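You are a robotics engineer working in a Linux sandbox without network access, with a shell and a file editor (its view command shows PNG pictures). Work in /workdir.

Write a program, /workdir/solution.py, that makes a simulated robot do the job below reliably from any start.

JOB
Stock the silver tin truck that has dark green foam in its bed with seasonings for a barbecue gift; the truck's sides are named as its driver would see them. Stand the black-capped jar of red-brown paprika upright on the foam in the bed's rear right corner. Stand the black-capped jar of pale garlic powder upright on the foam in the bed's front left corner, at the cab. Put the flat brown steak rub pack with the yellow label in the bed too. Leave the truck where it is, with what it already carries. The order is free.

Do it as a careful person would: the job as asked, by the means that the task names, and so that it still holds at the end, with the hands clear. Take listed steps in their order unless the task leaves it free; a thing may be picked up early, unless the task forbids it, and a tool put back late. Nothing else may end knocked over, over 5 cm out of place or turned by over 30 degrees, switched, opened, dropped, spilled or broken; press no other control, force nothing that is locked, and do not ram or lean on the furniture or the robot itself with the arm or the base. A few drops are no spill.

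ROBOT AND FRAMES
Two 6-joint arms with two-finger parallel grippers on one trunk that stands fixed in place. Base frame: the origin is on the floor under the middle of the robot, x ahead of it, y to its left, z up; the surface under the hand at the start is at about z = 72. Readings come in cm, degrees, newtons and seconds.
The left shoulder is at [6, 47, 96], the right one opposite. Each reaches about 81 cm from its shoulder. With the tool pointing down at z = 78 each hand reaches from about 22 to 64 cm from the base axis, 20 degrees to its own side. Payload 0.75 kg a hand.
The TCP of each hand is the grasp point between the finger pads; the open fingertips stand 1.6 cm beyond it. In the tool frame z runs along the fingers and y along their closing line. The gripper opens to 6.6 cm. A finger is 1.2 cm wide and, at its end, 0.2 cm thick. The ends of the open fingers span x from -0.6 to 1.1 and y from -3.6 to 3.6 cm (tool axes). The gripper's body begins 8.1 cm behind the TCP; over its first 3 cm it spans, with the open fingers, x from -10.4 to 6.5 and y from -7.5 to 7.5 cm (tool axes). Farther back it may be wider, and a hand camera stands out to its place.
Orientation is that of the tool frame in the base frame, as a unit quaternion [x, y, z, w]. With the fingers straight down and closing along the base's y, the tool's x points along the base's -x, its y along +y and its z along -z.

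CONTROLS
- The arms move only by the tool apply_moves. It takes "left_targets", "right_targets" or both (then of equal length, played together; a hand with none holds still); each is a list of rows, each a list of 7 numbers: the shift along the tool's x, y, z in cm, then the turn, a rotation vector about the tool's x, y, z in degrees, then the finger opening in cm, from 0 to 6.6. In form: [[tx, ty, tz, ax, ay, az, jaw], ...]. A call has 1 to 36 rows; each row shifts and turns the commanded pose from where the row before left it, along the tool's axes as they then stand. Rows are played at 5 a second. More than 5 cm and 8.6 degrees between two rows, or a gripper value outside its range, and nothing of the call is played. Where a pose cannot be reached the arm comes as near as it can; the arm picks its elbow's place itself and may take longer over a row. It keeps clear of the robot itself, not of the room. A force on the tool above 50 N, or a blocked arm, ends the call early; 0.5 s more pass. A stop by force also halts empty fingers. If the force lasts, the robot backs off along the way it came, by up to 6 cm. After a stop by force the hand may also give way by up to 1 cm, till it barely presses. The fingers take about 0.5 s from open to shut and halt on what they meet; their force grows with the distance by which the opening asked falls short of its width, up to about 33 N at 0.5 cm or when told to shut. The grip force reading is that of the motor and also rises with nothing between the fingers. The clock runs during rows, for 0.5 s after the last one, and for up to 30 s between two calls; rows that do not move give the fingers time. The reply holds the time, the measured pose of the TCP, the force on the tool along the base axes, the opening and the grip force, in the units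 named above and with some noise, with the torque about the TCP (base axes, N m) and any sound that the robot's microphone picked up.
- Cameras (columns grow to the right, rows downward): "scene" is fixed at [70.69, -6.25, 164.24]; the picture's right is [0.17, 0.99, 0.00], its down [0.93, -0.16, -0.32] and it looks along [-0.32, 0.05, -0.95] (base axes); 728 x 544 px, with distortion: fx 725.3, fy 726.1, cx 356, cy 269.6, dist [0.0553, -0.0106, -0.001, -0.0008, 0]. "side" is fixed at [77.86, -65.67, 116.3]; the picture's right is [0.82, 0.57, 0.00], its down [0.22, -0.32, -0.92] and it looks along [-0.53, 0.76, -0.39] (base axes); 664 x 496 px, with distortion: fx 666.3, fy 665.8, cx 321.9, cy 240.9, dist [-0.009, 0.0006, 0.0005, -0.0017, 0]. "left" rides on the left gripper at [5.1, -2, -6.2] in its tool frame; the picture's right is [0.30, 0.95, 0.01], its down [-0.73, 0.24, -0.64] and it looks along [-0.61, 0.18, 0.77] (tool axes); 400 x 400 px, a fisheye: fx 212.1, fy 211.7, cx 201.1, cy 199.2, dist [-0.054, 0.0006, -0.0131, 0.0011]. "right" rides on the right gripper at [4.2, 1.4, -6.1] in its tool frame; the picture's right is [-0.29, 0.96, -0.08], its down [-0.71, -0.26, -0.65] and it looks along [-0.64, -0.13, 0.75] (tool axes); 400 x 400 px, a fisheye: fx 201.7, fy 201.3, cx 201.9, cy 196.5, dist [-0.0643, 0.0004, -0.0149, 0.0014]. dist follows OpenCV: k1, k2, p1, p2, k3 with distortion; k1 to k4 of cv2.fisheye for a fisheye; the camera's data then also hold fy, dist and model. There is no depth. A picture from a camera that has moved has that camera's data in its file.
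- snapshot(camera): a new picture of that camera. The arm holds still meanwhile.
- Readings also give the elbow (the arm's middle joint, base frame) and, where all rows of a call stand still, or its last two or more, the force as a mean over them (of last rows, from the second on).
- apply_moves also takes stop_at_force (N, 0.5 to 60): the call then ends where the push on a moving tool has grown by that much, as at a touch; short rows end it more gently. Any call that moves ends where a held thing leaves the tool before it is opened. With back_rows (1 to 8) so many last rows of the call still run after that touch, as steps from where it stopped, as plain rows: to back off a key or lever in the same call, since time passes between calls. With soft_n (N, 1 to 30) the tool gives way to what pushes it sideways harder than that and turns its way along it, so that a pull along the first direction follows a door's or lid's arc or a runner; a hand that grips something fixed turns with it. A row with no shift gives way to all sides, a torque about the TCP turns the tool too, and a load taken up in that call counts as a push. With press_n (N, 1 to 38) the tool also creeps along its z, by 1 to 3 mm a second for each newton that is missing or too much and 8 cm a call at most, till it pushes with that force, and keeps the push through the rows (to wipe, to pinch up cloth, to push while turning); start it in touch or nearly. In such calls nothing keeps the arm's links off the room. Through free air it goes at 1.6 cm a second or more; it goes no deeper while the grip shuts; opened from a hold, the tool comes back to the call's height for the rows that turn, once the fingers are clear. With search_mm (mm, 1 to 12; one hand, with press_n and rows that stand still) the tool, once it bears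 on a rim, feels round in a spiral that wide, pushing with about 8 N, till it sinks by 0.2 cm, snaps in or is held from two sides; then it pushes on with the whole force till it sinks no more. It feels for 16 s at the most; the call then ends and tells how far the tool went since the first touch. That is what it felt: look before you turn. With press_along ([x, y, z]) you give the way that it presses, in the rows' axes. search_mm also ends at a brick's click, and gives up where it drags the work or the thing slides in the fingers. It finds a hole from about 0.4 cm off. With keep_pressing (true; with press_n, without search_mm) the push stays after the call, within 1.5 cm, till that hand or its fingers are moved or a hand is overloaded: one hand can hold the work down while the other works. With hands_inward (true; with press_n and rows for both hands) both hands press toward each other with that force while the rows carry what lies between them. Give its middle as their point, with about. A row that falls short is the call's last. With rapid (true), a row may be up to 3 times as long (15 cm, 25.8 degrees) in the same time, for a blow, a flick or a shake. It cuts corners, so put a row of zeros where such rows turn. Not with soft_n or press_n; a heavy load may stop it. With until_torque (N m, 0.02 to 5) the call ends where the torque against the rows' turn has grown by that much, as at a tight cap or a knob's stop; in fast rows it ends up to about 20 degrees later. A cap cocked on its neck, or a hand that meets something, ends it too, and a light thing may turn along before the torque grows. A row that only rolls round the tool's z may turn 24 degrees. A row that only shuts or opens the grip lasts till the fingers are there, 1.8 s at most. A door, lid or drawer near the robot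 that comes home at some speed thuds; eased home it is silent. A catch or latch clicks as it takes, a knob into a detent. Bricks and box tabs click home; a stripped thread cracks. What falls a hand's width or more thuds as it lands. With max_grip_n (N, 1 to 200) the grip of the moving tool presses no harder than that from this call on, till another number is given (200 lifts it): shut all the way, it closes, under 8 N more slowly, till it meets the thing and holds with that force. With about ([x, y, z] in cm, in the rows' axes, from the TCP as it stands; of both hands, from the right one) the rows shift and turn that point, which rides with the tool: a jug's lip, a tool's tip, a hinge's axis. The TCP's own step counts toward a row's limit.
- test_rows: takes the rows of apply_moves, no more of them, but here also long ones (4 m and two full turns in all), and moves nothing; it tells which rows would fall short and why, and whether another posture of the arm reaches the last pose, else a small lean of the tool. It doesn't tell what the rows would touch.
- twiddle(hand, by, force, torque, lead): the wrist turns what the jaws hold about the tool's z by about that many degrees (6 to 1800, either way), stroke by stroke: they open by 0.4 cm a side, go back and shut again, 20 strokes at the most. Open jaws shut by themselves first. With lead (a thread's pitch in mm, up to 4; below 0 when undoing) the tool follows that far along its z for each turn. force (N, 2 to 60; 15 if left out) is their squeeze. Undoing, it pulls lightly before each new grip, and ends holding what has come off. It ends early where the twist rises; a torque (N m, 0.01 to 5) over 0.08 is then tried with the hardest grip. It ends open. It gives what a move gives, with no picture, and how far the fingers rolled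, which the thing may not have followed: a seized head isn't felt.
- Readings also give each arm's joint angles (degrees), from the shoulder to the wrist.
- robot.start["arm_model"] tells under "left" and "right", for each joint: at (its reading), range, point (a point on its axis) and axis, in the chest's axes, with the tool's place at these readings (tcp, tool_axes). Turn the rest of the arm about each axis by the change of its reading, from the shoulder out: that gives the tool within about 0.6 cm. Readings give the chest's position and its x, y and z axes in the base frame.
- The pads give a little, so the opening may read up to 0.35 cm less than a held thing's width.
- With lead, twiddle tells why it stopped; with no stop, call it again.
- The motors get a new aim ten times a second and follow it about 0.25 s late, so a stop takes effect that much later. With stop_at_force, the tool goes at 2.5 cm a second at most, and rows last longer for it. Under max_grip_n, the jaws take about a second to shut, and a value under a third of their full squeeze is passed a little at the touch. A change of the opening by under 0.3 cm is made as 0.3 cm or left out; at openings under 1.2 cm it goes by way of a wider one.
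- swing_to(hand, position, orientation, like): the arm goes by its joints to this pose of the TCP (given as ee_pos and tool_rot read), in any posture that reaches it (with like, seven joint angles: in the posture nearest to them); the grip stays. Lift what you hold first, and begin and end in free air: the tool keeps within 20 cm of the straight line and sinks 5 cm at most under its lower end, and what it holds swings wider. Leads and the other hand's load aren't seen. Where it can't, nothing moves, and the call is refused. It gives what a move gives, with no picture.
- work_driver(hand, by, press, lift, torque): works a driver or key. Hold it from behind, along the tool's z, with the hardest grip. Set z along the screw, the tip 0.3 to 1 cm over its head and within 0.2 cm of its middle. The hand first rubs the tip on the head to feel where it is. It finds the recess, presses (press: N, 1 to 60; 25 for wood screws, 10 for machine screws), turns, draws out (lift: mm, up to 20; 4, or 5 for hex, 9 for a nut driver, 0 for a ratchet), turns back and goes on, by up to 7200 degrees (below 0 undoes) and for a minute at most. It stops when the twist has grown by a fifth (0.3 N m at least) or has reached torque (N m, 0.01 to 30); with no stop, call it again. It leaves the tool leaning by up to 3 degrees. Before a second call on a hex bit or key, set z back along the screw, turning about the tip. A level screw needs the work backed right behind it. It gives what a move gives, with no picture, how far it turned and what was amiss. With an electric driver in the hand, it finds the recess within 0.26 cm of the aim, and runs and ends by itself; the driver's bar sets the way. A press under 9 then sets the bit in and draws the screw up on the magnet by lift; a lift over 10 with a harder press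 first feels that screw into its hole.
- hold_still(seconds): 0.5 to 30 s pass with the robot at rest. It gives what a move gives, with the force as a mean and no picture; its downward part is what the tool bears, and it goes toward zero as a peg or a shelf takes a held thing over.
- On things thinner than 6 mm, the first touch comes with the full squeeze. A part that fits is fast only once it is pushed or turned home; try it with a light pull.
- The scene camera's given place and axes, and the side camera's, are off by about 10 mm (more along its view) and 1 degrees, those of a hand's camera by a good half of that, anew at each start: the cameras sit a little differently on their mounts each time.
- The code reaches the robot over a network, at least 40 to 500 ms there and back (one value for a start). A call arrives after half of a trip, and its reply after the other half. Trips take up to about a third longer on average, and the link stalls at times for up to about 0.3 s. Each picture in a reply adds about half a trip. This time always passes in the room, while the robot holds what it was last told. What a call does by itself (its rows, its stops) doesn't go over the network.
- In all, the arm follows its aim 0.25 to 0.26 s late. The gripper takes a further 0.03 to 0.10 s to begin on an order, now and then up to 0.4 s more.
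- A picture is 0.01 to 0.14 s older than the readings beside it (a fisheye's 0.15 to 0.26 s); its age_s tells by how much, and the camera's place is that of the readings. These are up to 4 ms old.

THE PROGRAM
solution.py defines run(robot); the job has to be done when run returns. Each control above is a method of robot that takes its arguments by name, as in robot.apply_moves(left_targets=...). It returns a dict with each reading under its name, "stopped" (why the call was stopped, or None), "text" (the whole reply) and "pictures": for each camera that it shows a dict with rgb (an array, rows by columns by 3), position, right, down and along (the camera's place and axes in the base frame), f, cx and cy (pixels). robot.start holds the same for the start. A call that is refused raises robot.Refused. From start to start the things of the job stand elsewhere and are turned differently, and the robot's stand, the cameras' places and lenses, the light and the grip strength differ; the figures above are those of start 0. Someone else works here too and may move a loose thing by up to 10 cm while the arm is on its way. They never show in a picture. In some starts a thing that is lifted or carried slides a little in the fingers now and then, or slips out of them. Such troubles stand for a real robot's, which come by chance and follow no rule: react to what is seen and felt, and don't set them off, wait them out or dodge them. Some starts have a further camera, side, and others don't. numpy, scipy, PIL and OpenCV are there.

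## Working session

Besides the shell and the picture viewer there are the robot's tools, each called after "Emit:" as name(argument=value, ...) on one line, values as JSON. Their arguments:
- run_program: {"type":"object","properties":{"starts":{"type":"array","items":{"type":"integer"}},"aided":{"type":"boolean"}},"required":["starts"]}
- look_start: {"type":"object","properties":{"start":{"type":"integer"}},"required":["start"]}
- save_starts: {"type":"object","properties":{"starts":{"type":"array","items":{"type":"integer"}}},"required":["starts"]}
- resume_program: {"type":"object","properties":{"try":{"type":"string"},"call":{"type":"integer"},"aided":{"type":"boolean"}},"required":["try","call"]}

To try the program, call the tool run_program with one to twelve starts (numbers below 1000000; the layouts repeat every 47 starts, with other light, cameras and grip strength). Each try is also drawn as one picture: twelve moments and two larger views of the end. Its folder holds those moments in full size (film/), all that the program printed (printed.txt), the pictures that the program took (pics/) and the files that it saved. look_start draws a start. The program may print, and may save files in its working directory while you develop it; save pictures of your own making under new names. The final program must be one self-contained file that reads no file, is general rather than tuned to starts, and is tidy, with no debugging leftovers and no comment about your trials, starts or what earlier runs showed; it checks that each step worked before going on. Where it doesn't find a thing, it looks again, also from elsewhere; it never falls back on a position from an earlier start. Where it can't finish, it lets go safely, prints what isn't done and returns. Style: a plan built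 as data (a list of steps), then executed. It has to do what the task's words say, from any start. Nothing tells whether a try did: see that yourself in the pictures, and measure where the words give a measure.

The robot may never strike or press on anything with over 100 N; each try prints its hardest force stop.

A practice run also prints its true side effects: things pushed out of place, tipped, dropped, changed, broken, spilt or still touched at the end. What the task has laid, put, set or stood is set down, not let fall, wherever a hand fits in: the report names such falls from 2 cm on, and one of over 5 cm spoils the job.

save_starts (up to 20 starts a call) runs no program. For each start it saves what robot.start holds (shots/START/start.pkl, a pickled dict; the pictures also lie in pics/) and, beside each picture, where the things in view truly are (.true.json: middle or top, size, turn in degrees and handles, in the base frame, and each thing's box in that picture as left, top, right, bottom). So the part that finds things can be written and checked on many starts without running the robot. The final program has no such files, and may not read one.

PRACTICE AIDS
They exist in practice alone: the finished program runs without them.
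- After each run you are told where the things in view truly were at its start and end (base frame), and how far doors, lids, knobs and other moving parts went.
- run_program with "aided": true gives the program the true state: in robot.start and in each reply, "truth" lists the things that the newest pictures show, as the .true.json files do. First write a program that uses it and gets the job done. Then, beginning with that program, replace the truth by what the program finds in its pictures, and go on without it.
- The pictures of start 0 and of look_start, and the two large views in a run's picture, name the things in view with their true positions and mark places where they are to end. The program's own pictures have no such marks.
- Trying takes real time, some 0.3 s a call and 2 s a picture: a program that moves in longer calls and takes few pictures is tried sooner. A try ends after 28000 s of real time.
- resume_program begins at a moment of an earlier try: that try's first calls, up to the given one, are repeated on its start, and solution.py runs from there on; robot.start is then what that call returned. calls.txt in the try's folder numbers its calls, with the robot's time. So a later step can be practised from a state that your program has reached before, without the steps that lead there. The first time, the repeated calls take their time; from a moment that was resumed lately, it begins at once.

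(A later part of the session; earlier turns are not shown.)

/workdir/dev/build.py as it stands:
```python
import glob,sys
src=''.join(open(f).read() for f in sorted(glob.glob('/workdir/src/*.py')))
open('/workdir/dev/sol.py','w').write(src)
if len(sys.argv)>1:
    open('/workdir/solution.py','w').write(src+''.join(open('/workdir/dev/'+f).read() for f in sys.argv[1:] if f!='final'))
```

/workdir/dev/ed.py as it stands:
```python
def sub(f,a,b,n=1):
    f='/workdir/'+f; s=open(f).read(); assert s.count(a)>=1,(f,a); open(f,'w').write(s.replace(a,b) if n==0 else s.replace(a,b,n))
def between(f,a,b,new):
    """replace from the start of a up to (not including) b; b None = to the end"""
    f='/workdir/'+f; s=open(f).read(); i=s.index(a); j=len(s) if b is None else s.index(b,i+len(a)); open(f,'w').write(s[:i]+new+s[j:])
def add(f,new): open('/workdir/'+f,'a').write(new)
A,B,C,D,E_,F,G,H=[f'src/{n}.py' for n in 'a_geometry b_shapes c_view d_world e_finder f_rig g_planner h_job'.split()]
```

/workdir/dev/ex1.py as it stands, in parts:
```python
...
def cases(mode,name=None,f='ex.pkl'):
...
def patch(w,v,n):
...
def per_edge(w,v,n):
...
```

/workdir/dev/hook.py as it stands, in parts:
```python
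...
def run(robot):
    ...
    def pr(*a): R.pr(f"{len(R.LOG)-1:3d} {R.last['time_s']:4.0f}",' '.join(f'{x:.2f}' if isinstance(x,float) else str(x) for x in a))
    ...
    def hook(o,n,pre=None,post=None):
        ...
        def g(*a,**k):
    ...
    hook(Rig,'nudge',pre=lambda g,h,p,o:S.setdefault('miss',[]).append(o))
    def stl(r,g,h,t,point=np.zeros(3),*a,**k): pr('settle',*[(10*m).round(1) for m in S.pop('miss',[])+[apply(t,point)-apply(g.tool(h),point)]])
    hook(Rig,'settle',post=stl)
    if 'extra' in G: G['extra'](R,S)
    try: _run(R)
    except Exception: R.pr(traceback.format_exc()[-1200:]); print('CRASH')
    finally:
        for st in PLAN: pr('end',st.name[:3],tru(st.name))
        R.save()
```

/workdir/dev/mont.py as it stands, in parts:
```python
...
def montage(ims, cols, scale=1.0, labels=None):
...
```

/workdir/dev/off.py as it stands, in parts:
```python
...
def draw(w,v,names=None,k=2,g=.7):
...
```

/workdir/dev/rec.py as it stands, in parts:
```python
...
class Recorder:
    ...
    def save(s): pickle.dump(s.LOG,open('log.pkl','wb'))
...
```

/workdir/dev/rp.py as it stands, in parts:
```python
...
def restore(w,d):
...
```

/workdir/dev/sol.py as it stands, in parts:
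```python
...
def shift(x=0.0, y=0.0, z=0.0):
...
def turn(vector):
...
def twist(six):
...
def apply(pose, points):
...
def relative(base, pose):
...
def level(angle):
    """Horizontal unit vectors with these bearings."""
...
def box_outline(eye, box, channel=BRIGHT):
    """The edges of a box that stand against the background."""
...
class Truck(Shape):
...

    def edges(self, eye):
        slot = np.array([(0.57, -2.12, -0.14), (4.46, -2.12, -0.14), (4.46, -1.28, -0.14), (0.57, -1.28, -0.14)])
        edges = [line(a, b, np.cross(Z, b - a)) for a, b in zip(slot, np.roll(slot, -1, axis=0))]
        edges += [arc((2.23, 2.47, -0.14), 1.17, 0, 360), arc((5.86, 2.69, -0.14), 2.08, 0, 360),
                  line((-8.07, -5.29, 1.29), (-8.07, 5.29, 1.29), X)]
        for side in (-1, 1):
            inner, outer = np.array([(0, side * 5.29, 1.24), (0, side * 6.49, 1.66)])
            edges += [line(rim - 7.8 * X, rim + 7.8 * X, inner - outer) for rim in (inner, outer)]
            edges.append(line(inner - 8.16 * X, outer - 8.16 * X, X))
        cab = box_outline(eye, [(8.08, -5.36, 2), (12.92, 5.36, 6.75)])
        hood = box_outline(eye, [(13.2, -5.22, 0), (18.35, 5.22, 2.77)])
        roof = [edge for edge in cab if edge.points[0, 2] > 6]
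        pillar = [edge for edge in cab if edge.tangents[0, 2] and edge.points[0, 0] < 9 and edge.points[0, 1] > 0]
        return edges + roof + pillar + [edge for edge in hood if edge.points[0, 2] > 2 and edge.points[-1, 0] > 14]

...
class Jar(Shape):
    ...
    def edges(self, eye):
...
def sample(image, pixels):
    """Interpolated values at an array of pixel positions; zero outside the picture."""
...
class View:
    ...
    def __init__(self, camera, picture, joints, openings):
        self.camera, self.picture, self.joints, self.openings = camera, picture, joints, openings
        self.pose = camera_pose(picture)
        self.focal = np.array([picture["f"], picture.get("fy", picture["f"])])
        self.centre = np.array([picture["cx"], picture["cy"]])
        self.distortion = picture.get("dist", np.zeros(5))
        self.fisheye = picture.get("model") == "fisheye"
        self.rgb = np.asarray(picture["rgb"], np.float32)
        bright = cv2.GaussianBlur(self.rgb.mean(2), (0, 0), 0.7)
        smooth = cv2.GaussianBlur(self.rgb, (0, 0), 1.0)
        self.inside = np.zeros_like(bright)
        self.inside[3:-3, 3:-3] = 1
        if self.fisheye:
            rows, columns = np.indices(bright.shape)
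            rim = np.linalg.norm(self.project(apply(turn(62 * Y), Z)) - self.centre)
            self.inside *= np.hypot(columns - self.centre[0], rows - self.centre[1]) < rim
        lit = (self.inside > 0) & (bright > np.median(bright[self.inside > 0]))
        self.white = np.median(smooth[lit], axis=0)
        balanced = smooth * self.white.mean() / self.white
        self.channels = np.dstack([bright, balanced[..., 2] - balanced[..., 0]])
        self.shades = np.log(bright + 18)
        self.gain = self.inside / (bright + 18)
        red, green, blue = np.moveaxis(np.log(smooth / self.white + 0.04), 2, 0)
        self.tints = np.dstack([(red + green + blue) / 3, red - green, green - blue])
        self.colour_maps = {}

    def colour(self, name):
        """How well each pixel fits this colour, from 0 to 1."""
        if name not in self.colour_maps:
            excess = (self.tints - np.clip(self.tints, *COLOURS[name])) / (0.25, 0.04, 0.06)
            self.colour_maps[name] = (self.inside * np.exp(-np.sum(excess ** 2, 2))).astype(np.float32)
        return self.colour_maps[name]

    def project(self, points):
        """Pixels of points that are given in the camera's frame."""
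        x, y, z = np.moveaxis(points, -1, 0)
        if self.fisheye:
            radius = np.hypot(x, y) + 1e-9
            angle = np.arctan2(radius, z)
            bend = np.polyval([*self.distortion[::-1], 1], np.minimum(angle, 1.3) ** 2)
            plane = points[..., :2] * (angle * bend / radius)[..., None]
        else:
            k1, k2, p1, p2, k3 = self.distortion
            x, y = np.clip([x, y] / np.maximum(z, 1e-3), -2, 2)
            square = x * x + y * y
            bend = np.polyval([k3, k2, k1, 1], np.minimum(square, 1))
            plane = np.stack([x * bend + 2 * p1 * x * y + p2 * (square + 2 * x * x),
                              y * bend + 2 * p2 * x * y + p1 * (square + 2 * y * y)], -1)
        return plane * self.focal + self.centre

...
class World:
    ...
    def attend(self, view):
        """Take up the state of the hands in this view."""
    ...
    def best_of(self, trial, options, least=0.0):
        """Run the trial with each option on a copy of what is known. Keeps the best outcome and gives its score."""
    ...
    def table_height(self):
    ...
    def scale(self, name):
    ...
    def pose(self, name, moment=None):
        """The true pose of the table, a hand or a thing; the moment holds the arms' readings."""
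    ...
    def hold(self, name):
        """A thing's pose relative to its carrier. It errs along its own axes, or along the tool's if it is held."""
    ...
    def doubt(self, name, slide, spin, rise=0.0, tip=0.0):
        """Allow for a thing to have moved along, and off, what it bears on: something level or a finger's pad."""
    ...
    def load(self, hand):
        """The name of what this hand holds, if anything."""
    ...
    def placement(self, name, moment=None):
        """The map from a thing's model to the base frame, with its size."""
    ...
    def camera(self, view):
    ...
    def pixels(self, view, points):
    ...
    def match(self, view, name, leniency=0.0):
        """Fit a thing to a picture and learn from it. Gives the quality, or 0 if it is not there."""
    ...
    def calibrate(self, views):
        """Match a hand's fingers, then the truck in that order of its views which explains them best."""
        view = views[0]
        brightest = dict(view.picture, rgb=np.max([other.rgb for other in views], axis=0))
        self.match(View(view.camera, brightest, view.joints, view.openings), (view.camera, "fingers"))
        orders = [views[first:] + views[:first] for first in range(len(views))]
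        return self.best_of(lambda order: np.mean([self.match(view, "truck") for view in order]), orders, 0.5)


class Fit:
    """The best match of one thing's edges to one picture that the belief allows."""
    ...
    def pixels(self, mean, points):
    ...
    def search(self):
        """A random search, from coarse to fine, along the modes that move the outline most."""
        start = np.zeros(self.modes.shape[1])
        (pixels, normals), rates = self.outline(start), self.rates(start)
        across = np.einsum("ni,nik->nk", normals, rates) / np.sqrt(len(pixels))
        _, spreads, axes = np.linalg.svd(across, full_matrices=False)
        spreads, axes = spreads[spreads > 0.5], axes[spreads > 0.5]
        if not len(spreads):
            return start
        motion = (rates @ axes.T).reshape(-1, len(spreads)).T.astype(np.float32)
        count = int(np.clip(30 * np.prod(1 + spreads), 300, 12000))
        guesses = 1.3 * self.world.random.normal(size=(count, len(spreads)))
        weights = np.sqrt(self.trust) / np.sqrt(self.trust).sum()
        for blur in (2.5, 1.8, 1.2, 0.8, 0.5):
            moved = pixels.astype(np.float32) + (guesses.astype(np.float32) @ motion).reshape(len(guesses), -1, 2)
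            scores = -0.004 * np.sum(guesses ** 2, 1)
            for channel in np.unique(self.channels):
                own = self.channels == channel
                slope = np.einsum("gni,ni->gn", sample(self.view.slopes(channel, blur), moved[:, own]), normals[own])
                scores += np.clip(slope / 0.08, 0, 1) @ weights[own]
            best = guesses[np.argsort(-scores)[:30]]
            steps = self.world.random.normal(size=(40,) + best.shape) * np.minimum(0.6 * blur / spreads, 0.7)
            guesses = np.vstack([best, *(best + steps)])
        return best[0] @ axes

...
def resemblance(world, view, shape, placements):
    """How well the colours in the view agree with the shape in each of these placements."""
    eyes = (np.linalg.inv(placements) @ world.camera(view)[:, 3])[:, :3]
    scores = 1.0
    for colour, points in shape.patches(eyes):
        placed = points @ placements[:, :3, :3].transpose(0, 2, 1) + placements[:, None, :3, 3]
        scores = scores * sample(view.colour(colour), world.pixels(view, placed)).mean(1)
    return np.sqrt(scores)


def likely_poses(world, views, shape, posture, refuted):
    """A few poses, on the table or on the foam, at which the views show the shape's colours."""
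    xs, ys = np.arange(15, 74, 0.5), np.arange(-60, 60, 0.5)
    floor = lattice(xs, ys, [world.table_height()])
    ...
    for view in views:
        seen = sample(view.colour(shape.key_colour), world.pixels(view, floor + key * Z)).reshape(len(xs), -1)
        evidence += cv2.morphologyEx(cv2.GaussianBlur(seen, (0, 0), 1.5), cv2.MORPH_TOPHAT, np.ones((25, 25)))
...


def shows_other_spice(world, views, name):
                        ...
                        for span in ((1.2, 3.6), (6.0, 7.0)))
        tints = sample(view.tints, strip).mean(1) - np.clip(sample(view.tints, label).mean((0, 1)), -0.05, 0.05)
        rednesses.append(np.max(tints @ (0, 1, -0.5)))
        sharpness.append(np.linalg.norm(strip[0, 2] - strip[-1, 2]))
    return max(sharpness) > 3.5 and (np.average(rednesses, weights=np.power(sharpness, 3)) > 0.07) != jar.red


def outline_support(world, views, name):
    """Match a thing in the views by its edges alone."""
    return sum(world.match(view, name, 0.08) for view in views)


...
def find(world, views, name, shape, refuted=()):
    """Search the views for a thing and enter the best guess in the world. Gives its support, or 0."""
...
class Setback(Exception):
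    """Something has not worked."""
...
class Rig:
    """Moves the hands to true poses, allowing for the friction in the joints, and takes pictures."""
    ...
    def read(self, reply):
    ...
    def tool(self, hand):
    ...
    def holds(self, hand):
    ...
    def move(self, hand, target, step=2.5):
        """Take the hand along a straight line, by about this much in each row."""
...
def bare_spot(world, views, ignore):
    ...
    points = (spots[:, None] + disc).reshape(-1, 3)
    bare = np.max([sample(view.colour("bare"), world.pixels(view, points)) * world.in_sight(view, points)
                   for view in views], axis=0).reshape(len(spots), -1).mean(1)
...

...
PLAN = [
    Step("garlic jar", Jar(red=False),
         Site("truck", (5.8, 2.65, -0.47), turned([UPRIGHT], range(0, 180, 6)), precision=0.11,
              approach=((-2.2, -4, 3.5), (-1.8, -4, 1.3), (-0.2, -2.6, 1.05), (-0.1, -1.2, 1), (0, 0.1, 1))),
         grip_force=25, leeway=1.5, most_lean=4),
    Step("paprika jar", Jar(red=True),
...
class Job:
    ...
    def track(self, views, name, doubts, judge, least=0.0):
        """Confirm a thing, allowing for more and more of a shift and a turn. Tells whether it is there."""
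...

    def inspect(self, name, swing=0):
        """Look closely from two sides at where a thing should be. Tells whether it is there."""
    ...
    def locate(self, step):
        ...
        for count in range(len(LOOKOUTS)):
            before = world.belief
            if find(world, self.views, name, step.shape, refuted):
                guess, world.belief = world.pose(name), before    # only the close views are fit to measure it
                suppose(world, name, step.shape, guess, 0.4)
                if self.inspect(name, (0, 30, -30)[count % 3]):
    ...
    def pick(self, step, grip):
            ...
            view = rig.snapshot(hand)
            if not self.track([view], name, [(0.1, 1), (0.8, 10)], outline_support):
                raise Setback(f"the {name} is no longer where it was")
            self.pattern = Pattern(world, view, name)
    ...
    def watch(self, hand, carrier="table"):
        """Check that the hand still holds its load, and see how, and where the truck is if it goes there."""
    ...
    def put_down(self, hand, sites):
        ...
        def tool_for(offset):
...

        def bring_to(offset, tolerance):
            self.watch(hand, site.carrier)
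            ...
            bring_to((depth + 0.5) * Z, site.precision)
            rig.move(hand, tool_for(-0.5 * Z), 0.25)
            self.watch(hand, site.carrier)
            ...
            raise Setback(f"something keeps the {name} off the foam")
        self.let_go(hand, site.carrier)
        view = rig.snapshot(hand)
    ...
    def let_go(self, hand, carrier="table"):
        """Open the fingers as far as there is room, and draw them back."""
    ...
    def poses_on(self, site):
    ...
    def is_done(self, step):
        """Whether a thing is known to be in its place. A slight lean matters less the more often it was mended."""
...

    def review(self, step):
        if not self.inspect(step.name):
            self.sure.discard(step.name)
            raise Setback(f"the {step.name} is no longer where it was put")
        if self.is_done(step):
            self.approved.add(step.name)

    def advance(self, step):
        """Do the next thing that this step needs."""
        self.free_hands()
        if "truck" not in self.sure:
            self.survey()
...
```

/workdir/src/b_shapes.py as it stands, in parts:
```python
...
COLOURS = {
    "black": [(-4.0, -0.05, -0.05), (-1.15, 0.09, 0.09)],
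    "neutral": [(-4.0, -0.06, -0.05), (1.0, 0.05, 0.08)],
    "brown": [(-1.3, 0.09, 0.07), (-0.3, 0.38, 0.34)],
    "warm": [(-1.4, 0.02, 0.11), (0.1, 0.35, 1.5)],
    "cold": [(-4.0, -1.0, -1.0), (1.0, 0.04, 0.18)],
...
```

View /workdir/view/a.png

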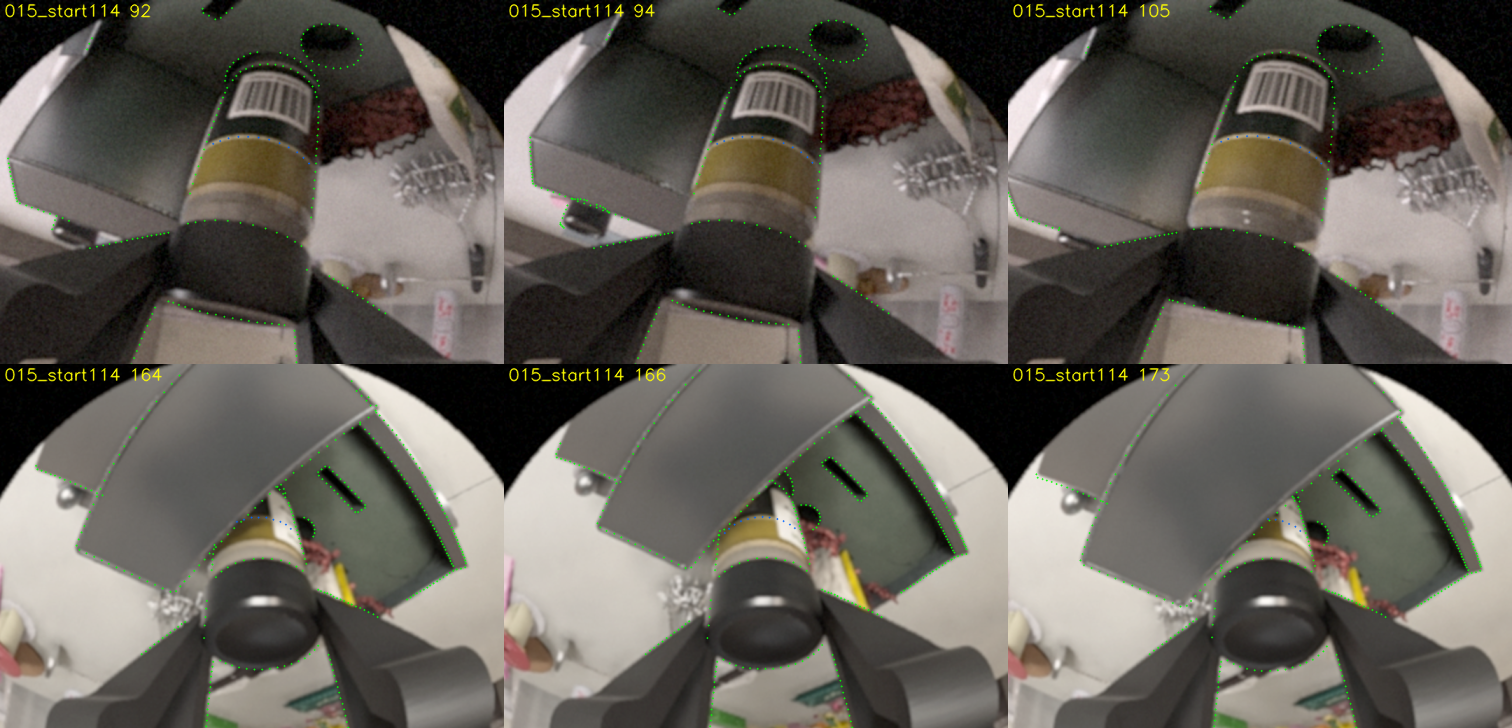

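```bash
cd /workdir/dev && cp -r ../src src_015 && cat > e.py <<'E'
from ed import *
# memory
sub(C,'''        self.rgb = np.asarray(picture["rgb"], np.float32)
        bright = cv2.GaussianBlur(self.rgb.mean(2), (0, 0), 0.7)
        smooth = cv2.GaussianBlur(self.rgb, (0, 0), 1.0)
''','''        rgb = np.asarray(picture["rgb"], np.float32)
        bright = cv2.GaussianBlur(rgb.mean(2), (0, 0), 0.7)
        smooth = cv2.GaussianBlur(rgb, (0, 0), 1.0)
''')
between(C,'    def colour(self','    def project','''    def colour(self, name, pixels):
        """How well each of these pixels fits this colour, from 0 to 1."""
        if name not in self.colour_maps:
            excess = (self.tints - np.clip(self.tints, *COLOURS[name])) / (0.25, 0.04, 0.06)
            self.colour_maps[name] = (255 * self.inside * np.exp(-np.sum(excess ** 2, 2))).astype(np.uint8)
        return sample(self.colour_maps[name], pixels) / np.float32(255)

''')
sub(D,'np.max([other.rgb for other in views], axis=0)','np.max([other.picture["rgb"] for other in views], axis=0)')
sub(E_,'sample(view.colour(colour), world.pixels(view, placed))','view.colour(colour, world.pixels(view, placed))')
sub(E_,'sample(view.colour(shape.key_colour), world.pixels(view, floor + key * Z))','view.colour(shape.key_colour, world.pixels(view, floor + key * Z))')
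sub(G,'sample(view.colour("bare"), world.pixels(view, points))','view.colour("bare", world.pixels(view, points))')
between(D,'        for blur in (2.5, 1.8','            best = guesses','''        for blur in (2.5, 1.8, 1.2, 0.8, 0.5):
            scores = -0.004 * np.sum(guesses ** 2, 1)
            for channel in np.unique(self.channels):
                own, slopes = self.channels == channel, self.view.slopes(channel, blur)
                for batch in np.array_split(np.arange(len(guesses)), len(guesses) // 500 + 1):
                    moved = pixels[own] + np.inner(guesses[batch], motion[own])
                    slope = np.einsum("gni,ni->gn", sample(slopes, moved), normals[own])
                    scores[batch] += np.clip(slope / 0.08, 0, 1) @ weights[own]
''')
sub(D,'motion = (rates @ axes.T).reshape(-1, len(spreads)).T.astype(np.float32)','motion = rates @ axes.T')
sub(E_,'np.arange(15, 74, 0.5)','np.arange(19.5, 74, 0.5)')
between(E_,'        tints = sample(view.tints, strip)','        sharpness.append','''        cast, rows = (sample(view.tints, pixels).mean(1) @ (0, 1, -0.5) for pixels in (label, strip))
        rednesses.append(rows.max() - np.clip(cast.mean(), -0.02, 0.02))
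''')
sub(H,'''            before = world.belief
            if find(world, self.views, name, step.shape, refuted):
                guess, world.belief = world.pose(name), before    # only the close views are fit to measure it
''','''            before, table = world.belief, world.pose("table")
            if find(world, self.views, name, step.shape, refuted):
                guess, world.belief = table @ world.hold(name), before    # only the close views are fit to measure it
''')
E
python3 e.py && python3 build.py && sed -i 's/sample(v.colour(c),\(w.pixels(v,pts@P\[:,:3,:3\].transpose(0,2,1)+P\[:,None,:3,3\])\))/v.colour(c,\1)/' ex1.py lk.py && sed -i "s/v.rgb\[/v.picture['rgb'][/" off.py && cat > ex3.py <<'E'
from ex1 import *
rng=np.random.default_rng(1)
for nm in sys.argv[1:]:
    seen=set()
    for o,w,V,J in cases('pick',nm):
        if o['run'] in seen: continue
        seen.add(o['run']); n=o['name']; v=V[0]; d=o['E'][-1]['prior']; out=[]
        r=J.track(V,n,[(.1,1),(.8,10)],outline_support); P=w.pose(n); lk=np.sqrt(np.prod(patch(w,v,n)))
        for dist in(1,2,3,5,8):
            restore(w,d); t=w.things[n]; t.pose=shift(*dist*level(rng.uniform(0,360)))@t.pose@turn(rng.uniform(-20,20)*Z)
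            q=J.track(V,n,[(.1,1),(.8,10)],outline_support); e=np.linalg.norm(apply(w.pose(n),7*Z)-apply(P,7*Z))
            out.append('-' if not q else 'ok' if e<.35 else f'{q:.2f}/{e:.1f}/{np.sqrt(np.prod(patch(w,v,n))):.2f}')
        print(nm,o['run'][9:],f'{r:.2f} {lk:.2f} |',*out)
E
export OMP_NUM_THREADS=1; python3 ex3.py ste > /tmp/a & python3 ex3.py gar pap > /tmp/b; wait; cat /tmp/a /tmp/b
```

```text
ste 16 0.58 0.98 | 0.51/0.4/0.94 ok ok 0.32/2.0/0.79 -
ste 19 0.69 0.92 | ok ok ok 0.34/4.2/0.42 -
ste 2 0.63 0.70 | ok 0.47/0.6/0.88 ok - -
ste 32 0.68 0.78 | ok ok ok 0.33/1.7/0.72 0.38/4.3/0.10
ste 4 0.47 0.45 | ok 0.38/0.5/0.55 0.39/0.6/0.55 - -
ste 5 0.89 1.00 | ok ok ok - -
ste 9 0.56 0.82 | ok ok ok 0.40/3.5/0.71 -
ste 104 0.67 0.88 | ok ok ok - -
ste 114 0.63 0.94 | ok ok ok 0.33/1.8/0.94 -
ste 116 0.62 0.81 | ok 0.29/0.4/0.64 ok - -
ste 119 0.72 0.95 | ok ok ok - 0.27/5.8/0.00
ste 120 0.53 0.70 | ok ok ok - -
ste 122 0.48 0.63 | ok ok ok - 0.27/8.2/0.14
ste 123 0.52 0.87 | ok ok ok - -
ste 125 0.00 0.60 | - - ok - -
gar 16 0.85 0.79 | ok ok ok - -
gar 19 0.67 0.73 | ok ok ok - -
gar 2 0.82 0.75 | 0.79/0.4/0.82 ok ok - -
gar 32 0.69 0.61 | ok ok ok - -
gar 4 0.83 0.65 | ok ok ok - -
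gar 5 0.83 0.83 | 0.78/0.7/0.89 ok ok - -
gar 9 0.93 0.79 | ok ok ok - -
gar 104 0.73 0.58 | ok ok - - -
gar 114 0.64 0.41 | ok ok ok - -
gar 116 0.82 0.83 | 0.84/0.6/0.83 ok ok - -
gar 119 0.67 0.39 | ok ok ok - -
gar 120 0.54 0.28 | ok ok 0.41/0.6/0.00 - -
gar 122 0.50 0.26 | 0.42/0.5/0.16 ok ok - -
gar 123 0.54 0.17 | ok ok ok - -
gar 125 0.73 0.07 | ok ok ok - -
pap 16 0.67 0.57 | 0.66/0.5/0.59 ok ok - -
pap 19 0.69 0.62 | ok ok ok - -
pap 2 0.64 0.84 | ok ok ok - -
pap 32 0.77 0.75 | ok ok ok - -
pap 4 0.72 0.80 | ok ok ok - -
pap 5 0.80 0.71 | ok ok ok - -
pap 9 0.71 0.62 | ok ok ok - -
pap 104 0.75 0.65 | ok ok ok - -
pap 114 0.53 0.29 | 0.34/0.6/0.03 - ok - -
pap 116 0.73 0.31 | ok ok ok - -
pap 119 0.61 0.09 | ok ok ok - -
pap 120 0.72 0.10 | ok ok ok - -
pap 122 0.50 0.54 | - - - - -
pap 123 0.71 0.60 | ok ok ok - -
pap 125 0.51 0.20 | ok ok - - -
```

```bash
cd /workdir/dev && cat > ex4.py <<'E'
from ex1 import *
ims=[];lab=[]
def crop(w,v,n,k=5):
    o=draw(w,v,[n],k=k,g=1); c=(w.pixels(v,apply(w.pose(n),5*Z))*k).astype(int); o=cv2.copyMakeBorder(o,300,300,300,300,0)
    return o[c[1]:c[1]+600,c[0]+100:c[0]+500]
for mode,nm,runs in(('locate','ste',['125']),('pick','ste',['125','4','122']),('pick','pap',['122'])):
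  seen=set()
  for o,w,V,J in cases(mode,nm):
    if o['run'][9:] not in runs or o['run'] in seen: continue
    seen.add(o['run']); n=o['name']; w.doubt(n,.1,1)
    for v in V:
        w.attend(v); f=Fit(w,v,n); w.belief.mean,w.belief.cov=f.mean,f.cov
        print(o['run'][9:],round(f.quality,2),*[f'{x:.1f}'.lstrip('0') for x in per_edge(w,v,n)],w.scale(n)); ims.append(crop(w,v,n)); lab.append(o['run'][9:]+mode)
cv2.imwrite('/workdir/view/a.png',montage(ims,6,.62,lab))
E
OMP_NUM_THREADS=1 python3 ex4.py
```

```text
125 0.77 1.0 nan 1.0 nan 1.0 1.0 .5 nan .4 nan .5 .5 nan 1.0 nan 1.0 1.0 nan [0.95 0.98 0.97]
125 0.84 1.0 nan 1.0 1.0 1.0 1.0 .7 nan .5 .7 .8 .5 nan 1.0 nan 1.0 1.0 1.0 [0.94 0.98 0.98]
4 0.47 1.0 .7 1.0 .5 .5 .4 .5 .3 .7 .0 .3 .5 nan .2 nan .0 .0 nan [1.   0.97 0.94]
122 0.48 .7 .3 1.0 .7 .0 1.0 1.0 .0 .8 .2 .1 .8 .3 nan nan .0 nan .0 [0.98 1.01 0.98]
125 0.26 .8 .2 1.0 .5 .1 .0 1.0 .5 .4 .0 .2 .5 .0 nan nan .0 .0 nan [0.93 0.97 0.98]
122 0.5 1.0 .5 .6 .5 1.0 .0 1.0 .2 [0.97 0.97 0.98]
```

View /workdir/view/a.png

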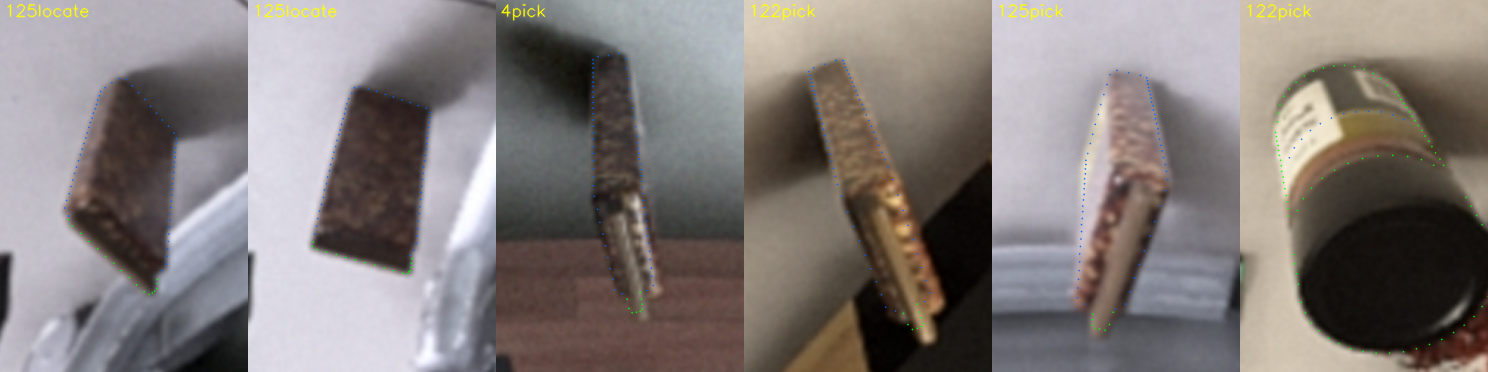

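```bash
cd /workdir/dev && cat > e.py <<'E'
from ed import *
sub(B,'''    def edges(self, eye):
        outline = box_outline(eye, self.body) +''','''    def edges(self, eye):
        if abs(eye[1]) < GR * np.linalg.norm(eye - self.key_point):
            eye = eye * (1, 0, 1)   # at a grazing angle, the glossy face looks like the table that it mirrors
        outline = box_outline(eye, self.body) +''')
E
python3 e.py; python3 build.py; cat > ex5.py <<'E'
from ex1 import *
import sol
Q=[]
for o,w,V,J in cases('pick','ste'):
    n=o['name']; w.doubt(n,.1,1); v=V[0]; eye=relative(w.placement(n),w.camera(v))[:3,3]; q=[]; P=[]
    for sol.GR in(0,1):
        f=Fit(w,v,n); q.append(f.quality); m=w.belief.mean; w.belief.mean=f.mean; P.append(apply(relative(w.pose(v.camera,v),w.pose(n)),7*Z)); w.belief.mean=m
    Q.append([abs(eye[1])/np.linalg.norm(eye-5.5*Z),*q,(P[1]-P[0])[1]])
print(*[np.array(q) for q in sorted(Q)])
E
OMP_NUM_THREADS=1 python3 ex5.py | sed -E 's/ +/ /g; s/0\././g'
```

```text
[.02 .47 .45 .03] [.03 .58 .59 . ] [.03 .48 .47 . ] [.04 .49 .49 . ] [.05 .72 .61 .01] [.05 .54 .6 .06] [ .06 .47 .4 -.01] [.06 .47 .38 .01] [.06 .89 .85 .04] [.06 .63 .74 .03] [ .06 .67 .54 -.04] [.07 .55 .48 .08] [ .08 .68 .49 -.05] [.08 .69 .63 .02] [ .08 .56 .25 -.14] [.08 .53 .56 .03] [.08 .59 .72 .04] [ .08 .55 .44 -.12] [.08 .53 .59 .02] [.09 .69 .7 .02] [.09 .6 .5 .04] [ .1 .66 .4 -.07] [.1 .47 .33 .05] [.1 .48 .56 .09] [.11 .59 .68 .03] [.11 .51 .65 .04] [.12 .61 .67 .01] [ .12 .3 .47 -.04] [ .12 .26 .43 -.03] [ .12 .52 .56 -.01] [.13 .62 .61 . ] [.14 .68 .8 .02] [.14 .5 .66 .03] [ .14 .37 .55 -.01] [ .15 .57 .36 -.06] [.16 .69 .63 . ] [ .17 .62 .58 -. ] [.17 .69 .64 .02] [.18 .63 .44 .08] [ .19 .66 .57 -.02] [.21 .67 .48 .01] [.22 .58 .45 .1 ] [ .22 .53 .42 -.02] [.27 .57 .37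 .04] [ .32 .69 .4 -.1 ]
```

```bash
cd /workdir/dev && cat > e.py <<'E'
from ed import *
between(B,'        if abs(eye[1]) < GR','        outline = box_outline(eye, self.body)','')
sub(E_,'world.match(view, name, 0.08)','world.match(view, name, 0.12)')
sub(H,'''    def inspect(self, name, swing=0):''','''    def has_stayed(self, view, name):
        """Whether a thing is still where it was. If so, the view adds to what is known of it."""
        def is_near(pose):
            seen = self.track([view], name, [(0.1, 1), (0.8, 10), (2.5, 20)], outline_support)
            return seen and np.linalg.norm(apply(self.world.pose(name) - pose, 6 * Z)) < 0.8

        return self.world.best_of(is_near, [self.world.pose(name)])

    def inspect(self, name, swing=0):''')
sub(H,'''            if not self.track([view], name, [(0.1, 1), (0.8, 10)], outline_support):
''','''            if not self.has_stayed(view, name) and self.attempts[name] < 5:
''')
between(H,'    def review(self, step):','    def advance','''    def review(self, step):
        """Look again at a thing that has been put in its place, and from other sides if that leaves a doubt."""
        def is_in_place(swing):
            return self.inspect(step.name, swing) and self.is_done(step)

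        if not any(self.world.best_of(is_in_place, [swing]) for swing in (0, 50, -50)):
            self.sure.discard(step.name)
            raise Setback(f"the {step.name} is no longer as it was put")
        self.approved.add(step.name)

''')
between(H,'            rig.move(hand, tool_for(-0.5 * Z), 0.25)','        self.let_go(hand, site.carrier)','''            rig.move(hand, shift(*-miss() - 0.5 * Z) @ rig.tool(hand), 0.25)
            self.watch(hand, site.carrier)
            if np.all(np.abs(miss()[:2]) < site.precision + 0.35) and miss()[2] < site.precision + 0.2:
                break
        if miss()[2] > 0.9 and site.carrier == "truck":
            raise Setback(f"something keeps the {name} off the foam")
''')
sub(H,'''        def bring_to(offset, tolerance):''','''        def miss():
            return apply(world.pose(name, rig) - self.poses_on(site)[index], sole)

        def bring_to(offset, tolerance):''')
E
python3 e.py; python3 build.py; sed -i "s/q=J.track(V,n,\[(.1,1),(.8,10)\],outline_support)/q=J.has_stayed(v,n)/; s/r=J.track(V,n,\[(.1,1),(.8,10)\],outline_support)/r=J.has_stayed(v,n)/; s/for dist in(1,2,3,5,8)/for dist in(2,3,5,6,8,10)/" ex3.py; export OMP_NUM_THREADS=1; python3 ex3.py ste > /tmp/a & python3 ex3.py gar pap > /tmp/b; wait; cat /tmp/a /tmp/b | grep -v '1.00 .... | - - - - - -'; grep -B1 -h 'let_go.*truck' ../runs/01[345]*/out.txt | grep 'pat gar' | cut -c10-120
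```

```text
gar 5 1.00 0.83 | - - - - - 1.00/9.5/0.00
pat gar 0.76   est[ 5.98  2.54 -0.5 ] ln0 err[ 0.3  -0.07  0.05] tilt1 low-0.5
pat gar 0.64   est[ 5.68  2.73 -0.19] ln0 err[-0.09  0.02  0.36] tilt0 low-0.5
pat gar 0.87   est[ 5.65  2.52 -0.59] ln0 err[-0.21 -0.11 -0.14] tilt0 low-0.5
pat gar 0.83   est[ 6.04  2.66 -0.08] ln1 err[ 0.45 -0.03  0.37] tilt0 low-0.5
pat gar 0.81   est[ 5.49  2.59 -0.48] ln0 err[-0.11 -0.02  0.02] tilt0 low-0.5
pat gar 0.88   est[ 5.97  2.67 -0.49] ln0 err[0.27 0.06 0.06] tilt0 low-0.5
pat gar 0.74   est[ 6.18  2.7  -0.51] ln0
pat gar 0.83 [-0.1 -0.  -0.  -0.1  6.   0.5]  est[ 4.94  2.36 -0.22] ln6
pat gar 0.66   est[ 4.87  2.88 -0.18] ln3
pat gar 0.79   est[ 5.7   2.61 -0.52] ln0
pat gar 0.63   est[ 5.67  2.69 -0.53] ln0
pat gar 0.47   est[ 5.64  2.82 -0.47] ln0
pat gar 0.81   est[ 5.86  2.73 -0.5 ] ln1
```

```bash
cd /workdir/dev && cat > fault.py <<'E'
def extra(R,S):
    """practice only: my own faults, to exercise the recovery"""
    p=R.start['left_ee_pos']; rng=np.random.default_rng(int(abs(p[0]*100)+abs(p[1]*1e4))+SEED)
    todo={st.name:rng.choice(KINDS) for st in PLAN}; pr('faults',*[f'{k[:3]}:{v}' for k,v in todo.items()])
    play=Rig.play
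    def faulty(g,hand,rows,**k):
        w=g.world; n=w.load(hand); kind=todo.get(n)
        if kind in('low','mid','slide') and g.holds(hand):
            T=g.tool(hand)
            for i,r in enumerate(rows):
                T=T@twist(np.array(r[:6])); h=(T@w.hold(n))[2,3]-w.table_height()
                if h>dict(low=3.5,mid=7,slide=6)[kind]:
                    del todo[n]; pr('FAULT',kind,n,float(h)); o=g.openings[hand]
                    if kind=='slide':
                        play(g,hand,rows[:i+1]); play(g,hand,[[0]*7]*2,max_grip_n=1); play(g,hand,[[0]*7]*4,max_grip_n=12 if 'pack' in n else 25)
                        return play(g,hand,rows[i+1:]+[[0]*7])
                    play(g,hand,(rows[:i]+[r[:6]+[o+1] for r in rows[i:i+2]]+[[0]*6+[o+1]]*2+[[0]*7]*4))
                    raise Setback('the held thing left the tool')
        return play(g,hand,rows,**k)
    Rig.play=faulty
    def moved(j,st):
        if todo.get(st.name)=='moved':
            del todo[st.name]; t=j.world.things[st.name]; d=rng.uniform(2,8)*level(rng.uniform(0,360)); t.pose=shift(*d)@t.pose; pr('FAULT moved',d)
    hook(Job,'stock',pre=moved)
SEED=0; KINDS=['low','mid','slide','moved','low','mid']
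E
python3 build.py rec.py hook.py fault.py; cat >> hook.py <<'E'
E
python3 - <<'E'
s=open('/workdir/dev/hook.py').read()
s=s.replace("        R.save()\n","        import resource; u=resource.getrusage(0); pr('mem',u.ru_maxrss//1024,'cpu',round(u.ru_utime))\n        R.save()\n")
open('/workdir/dev/hook.py','w').write(s)
E
python3 build.py rec.py hook.py fault.py
```

```text
(no output)
```

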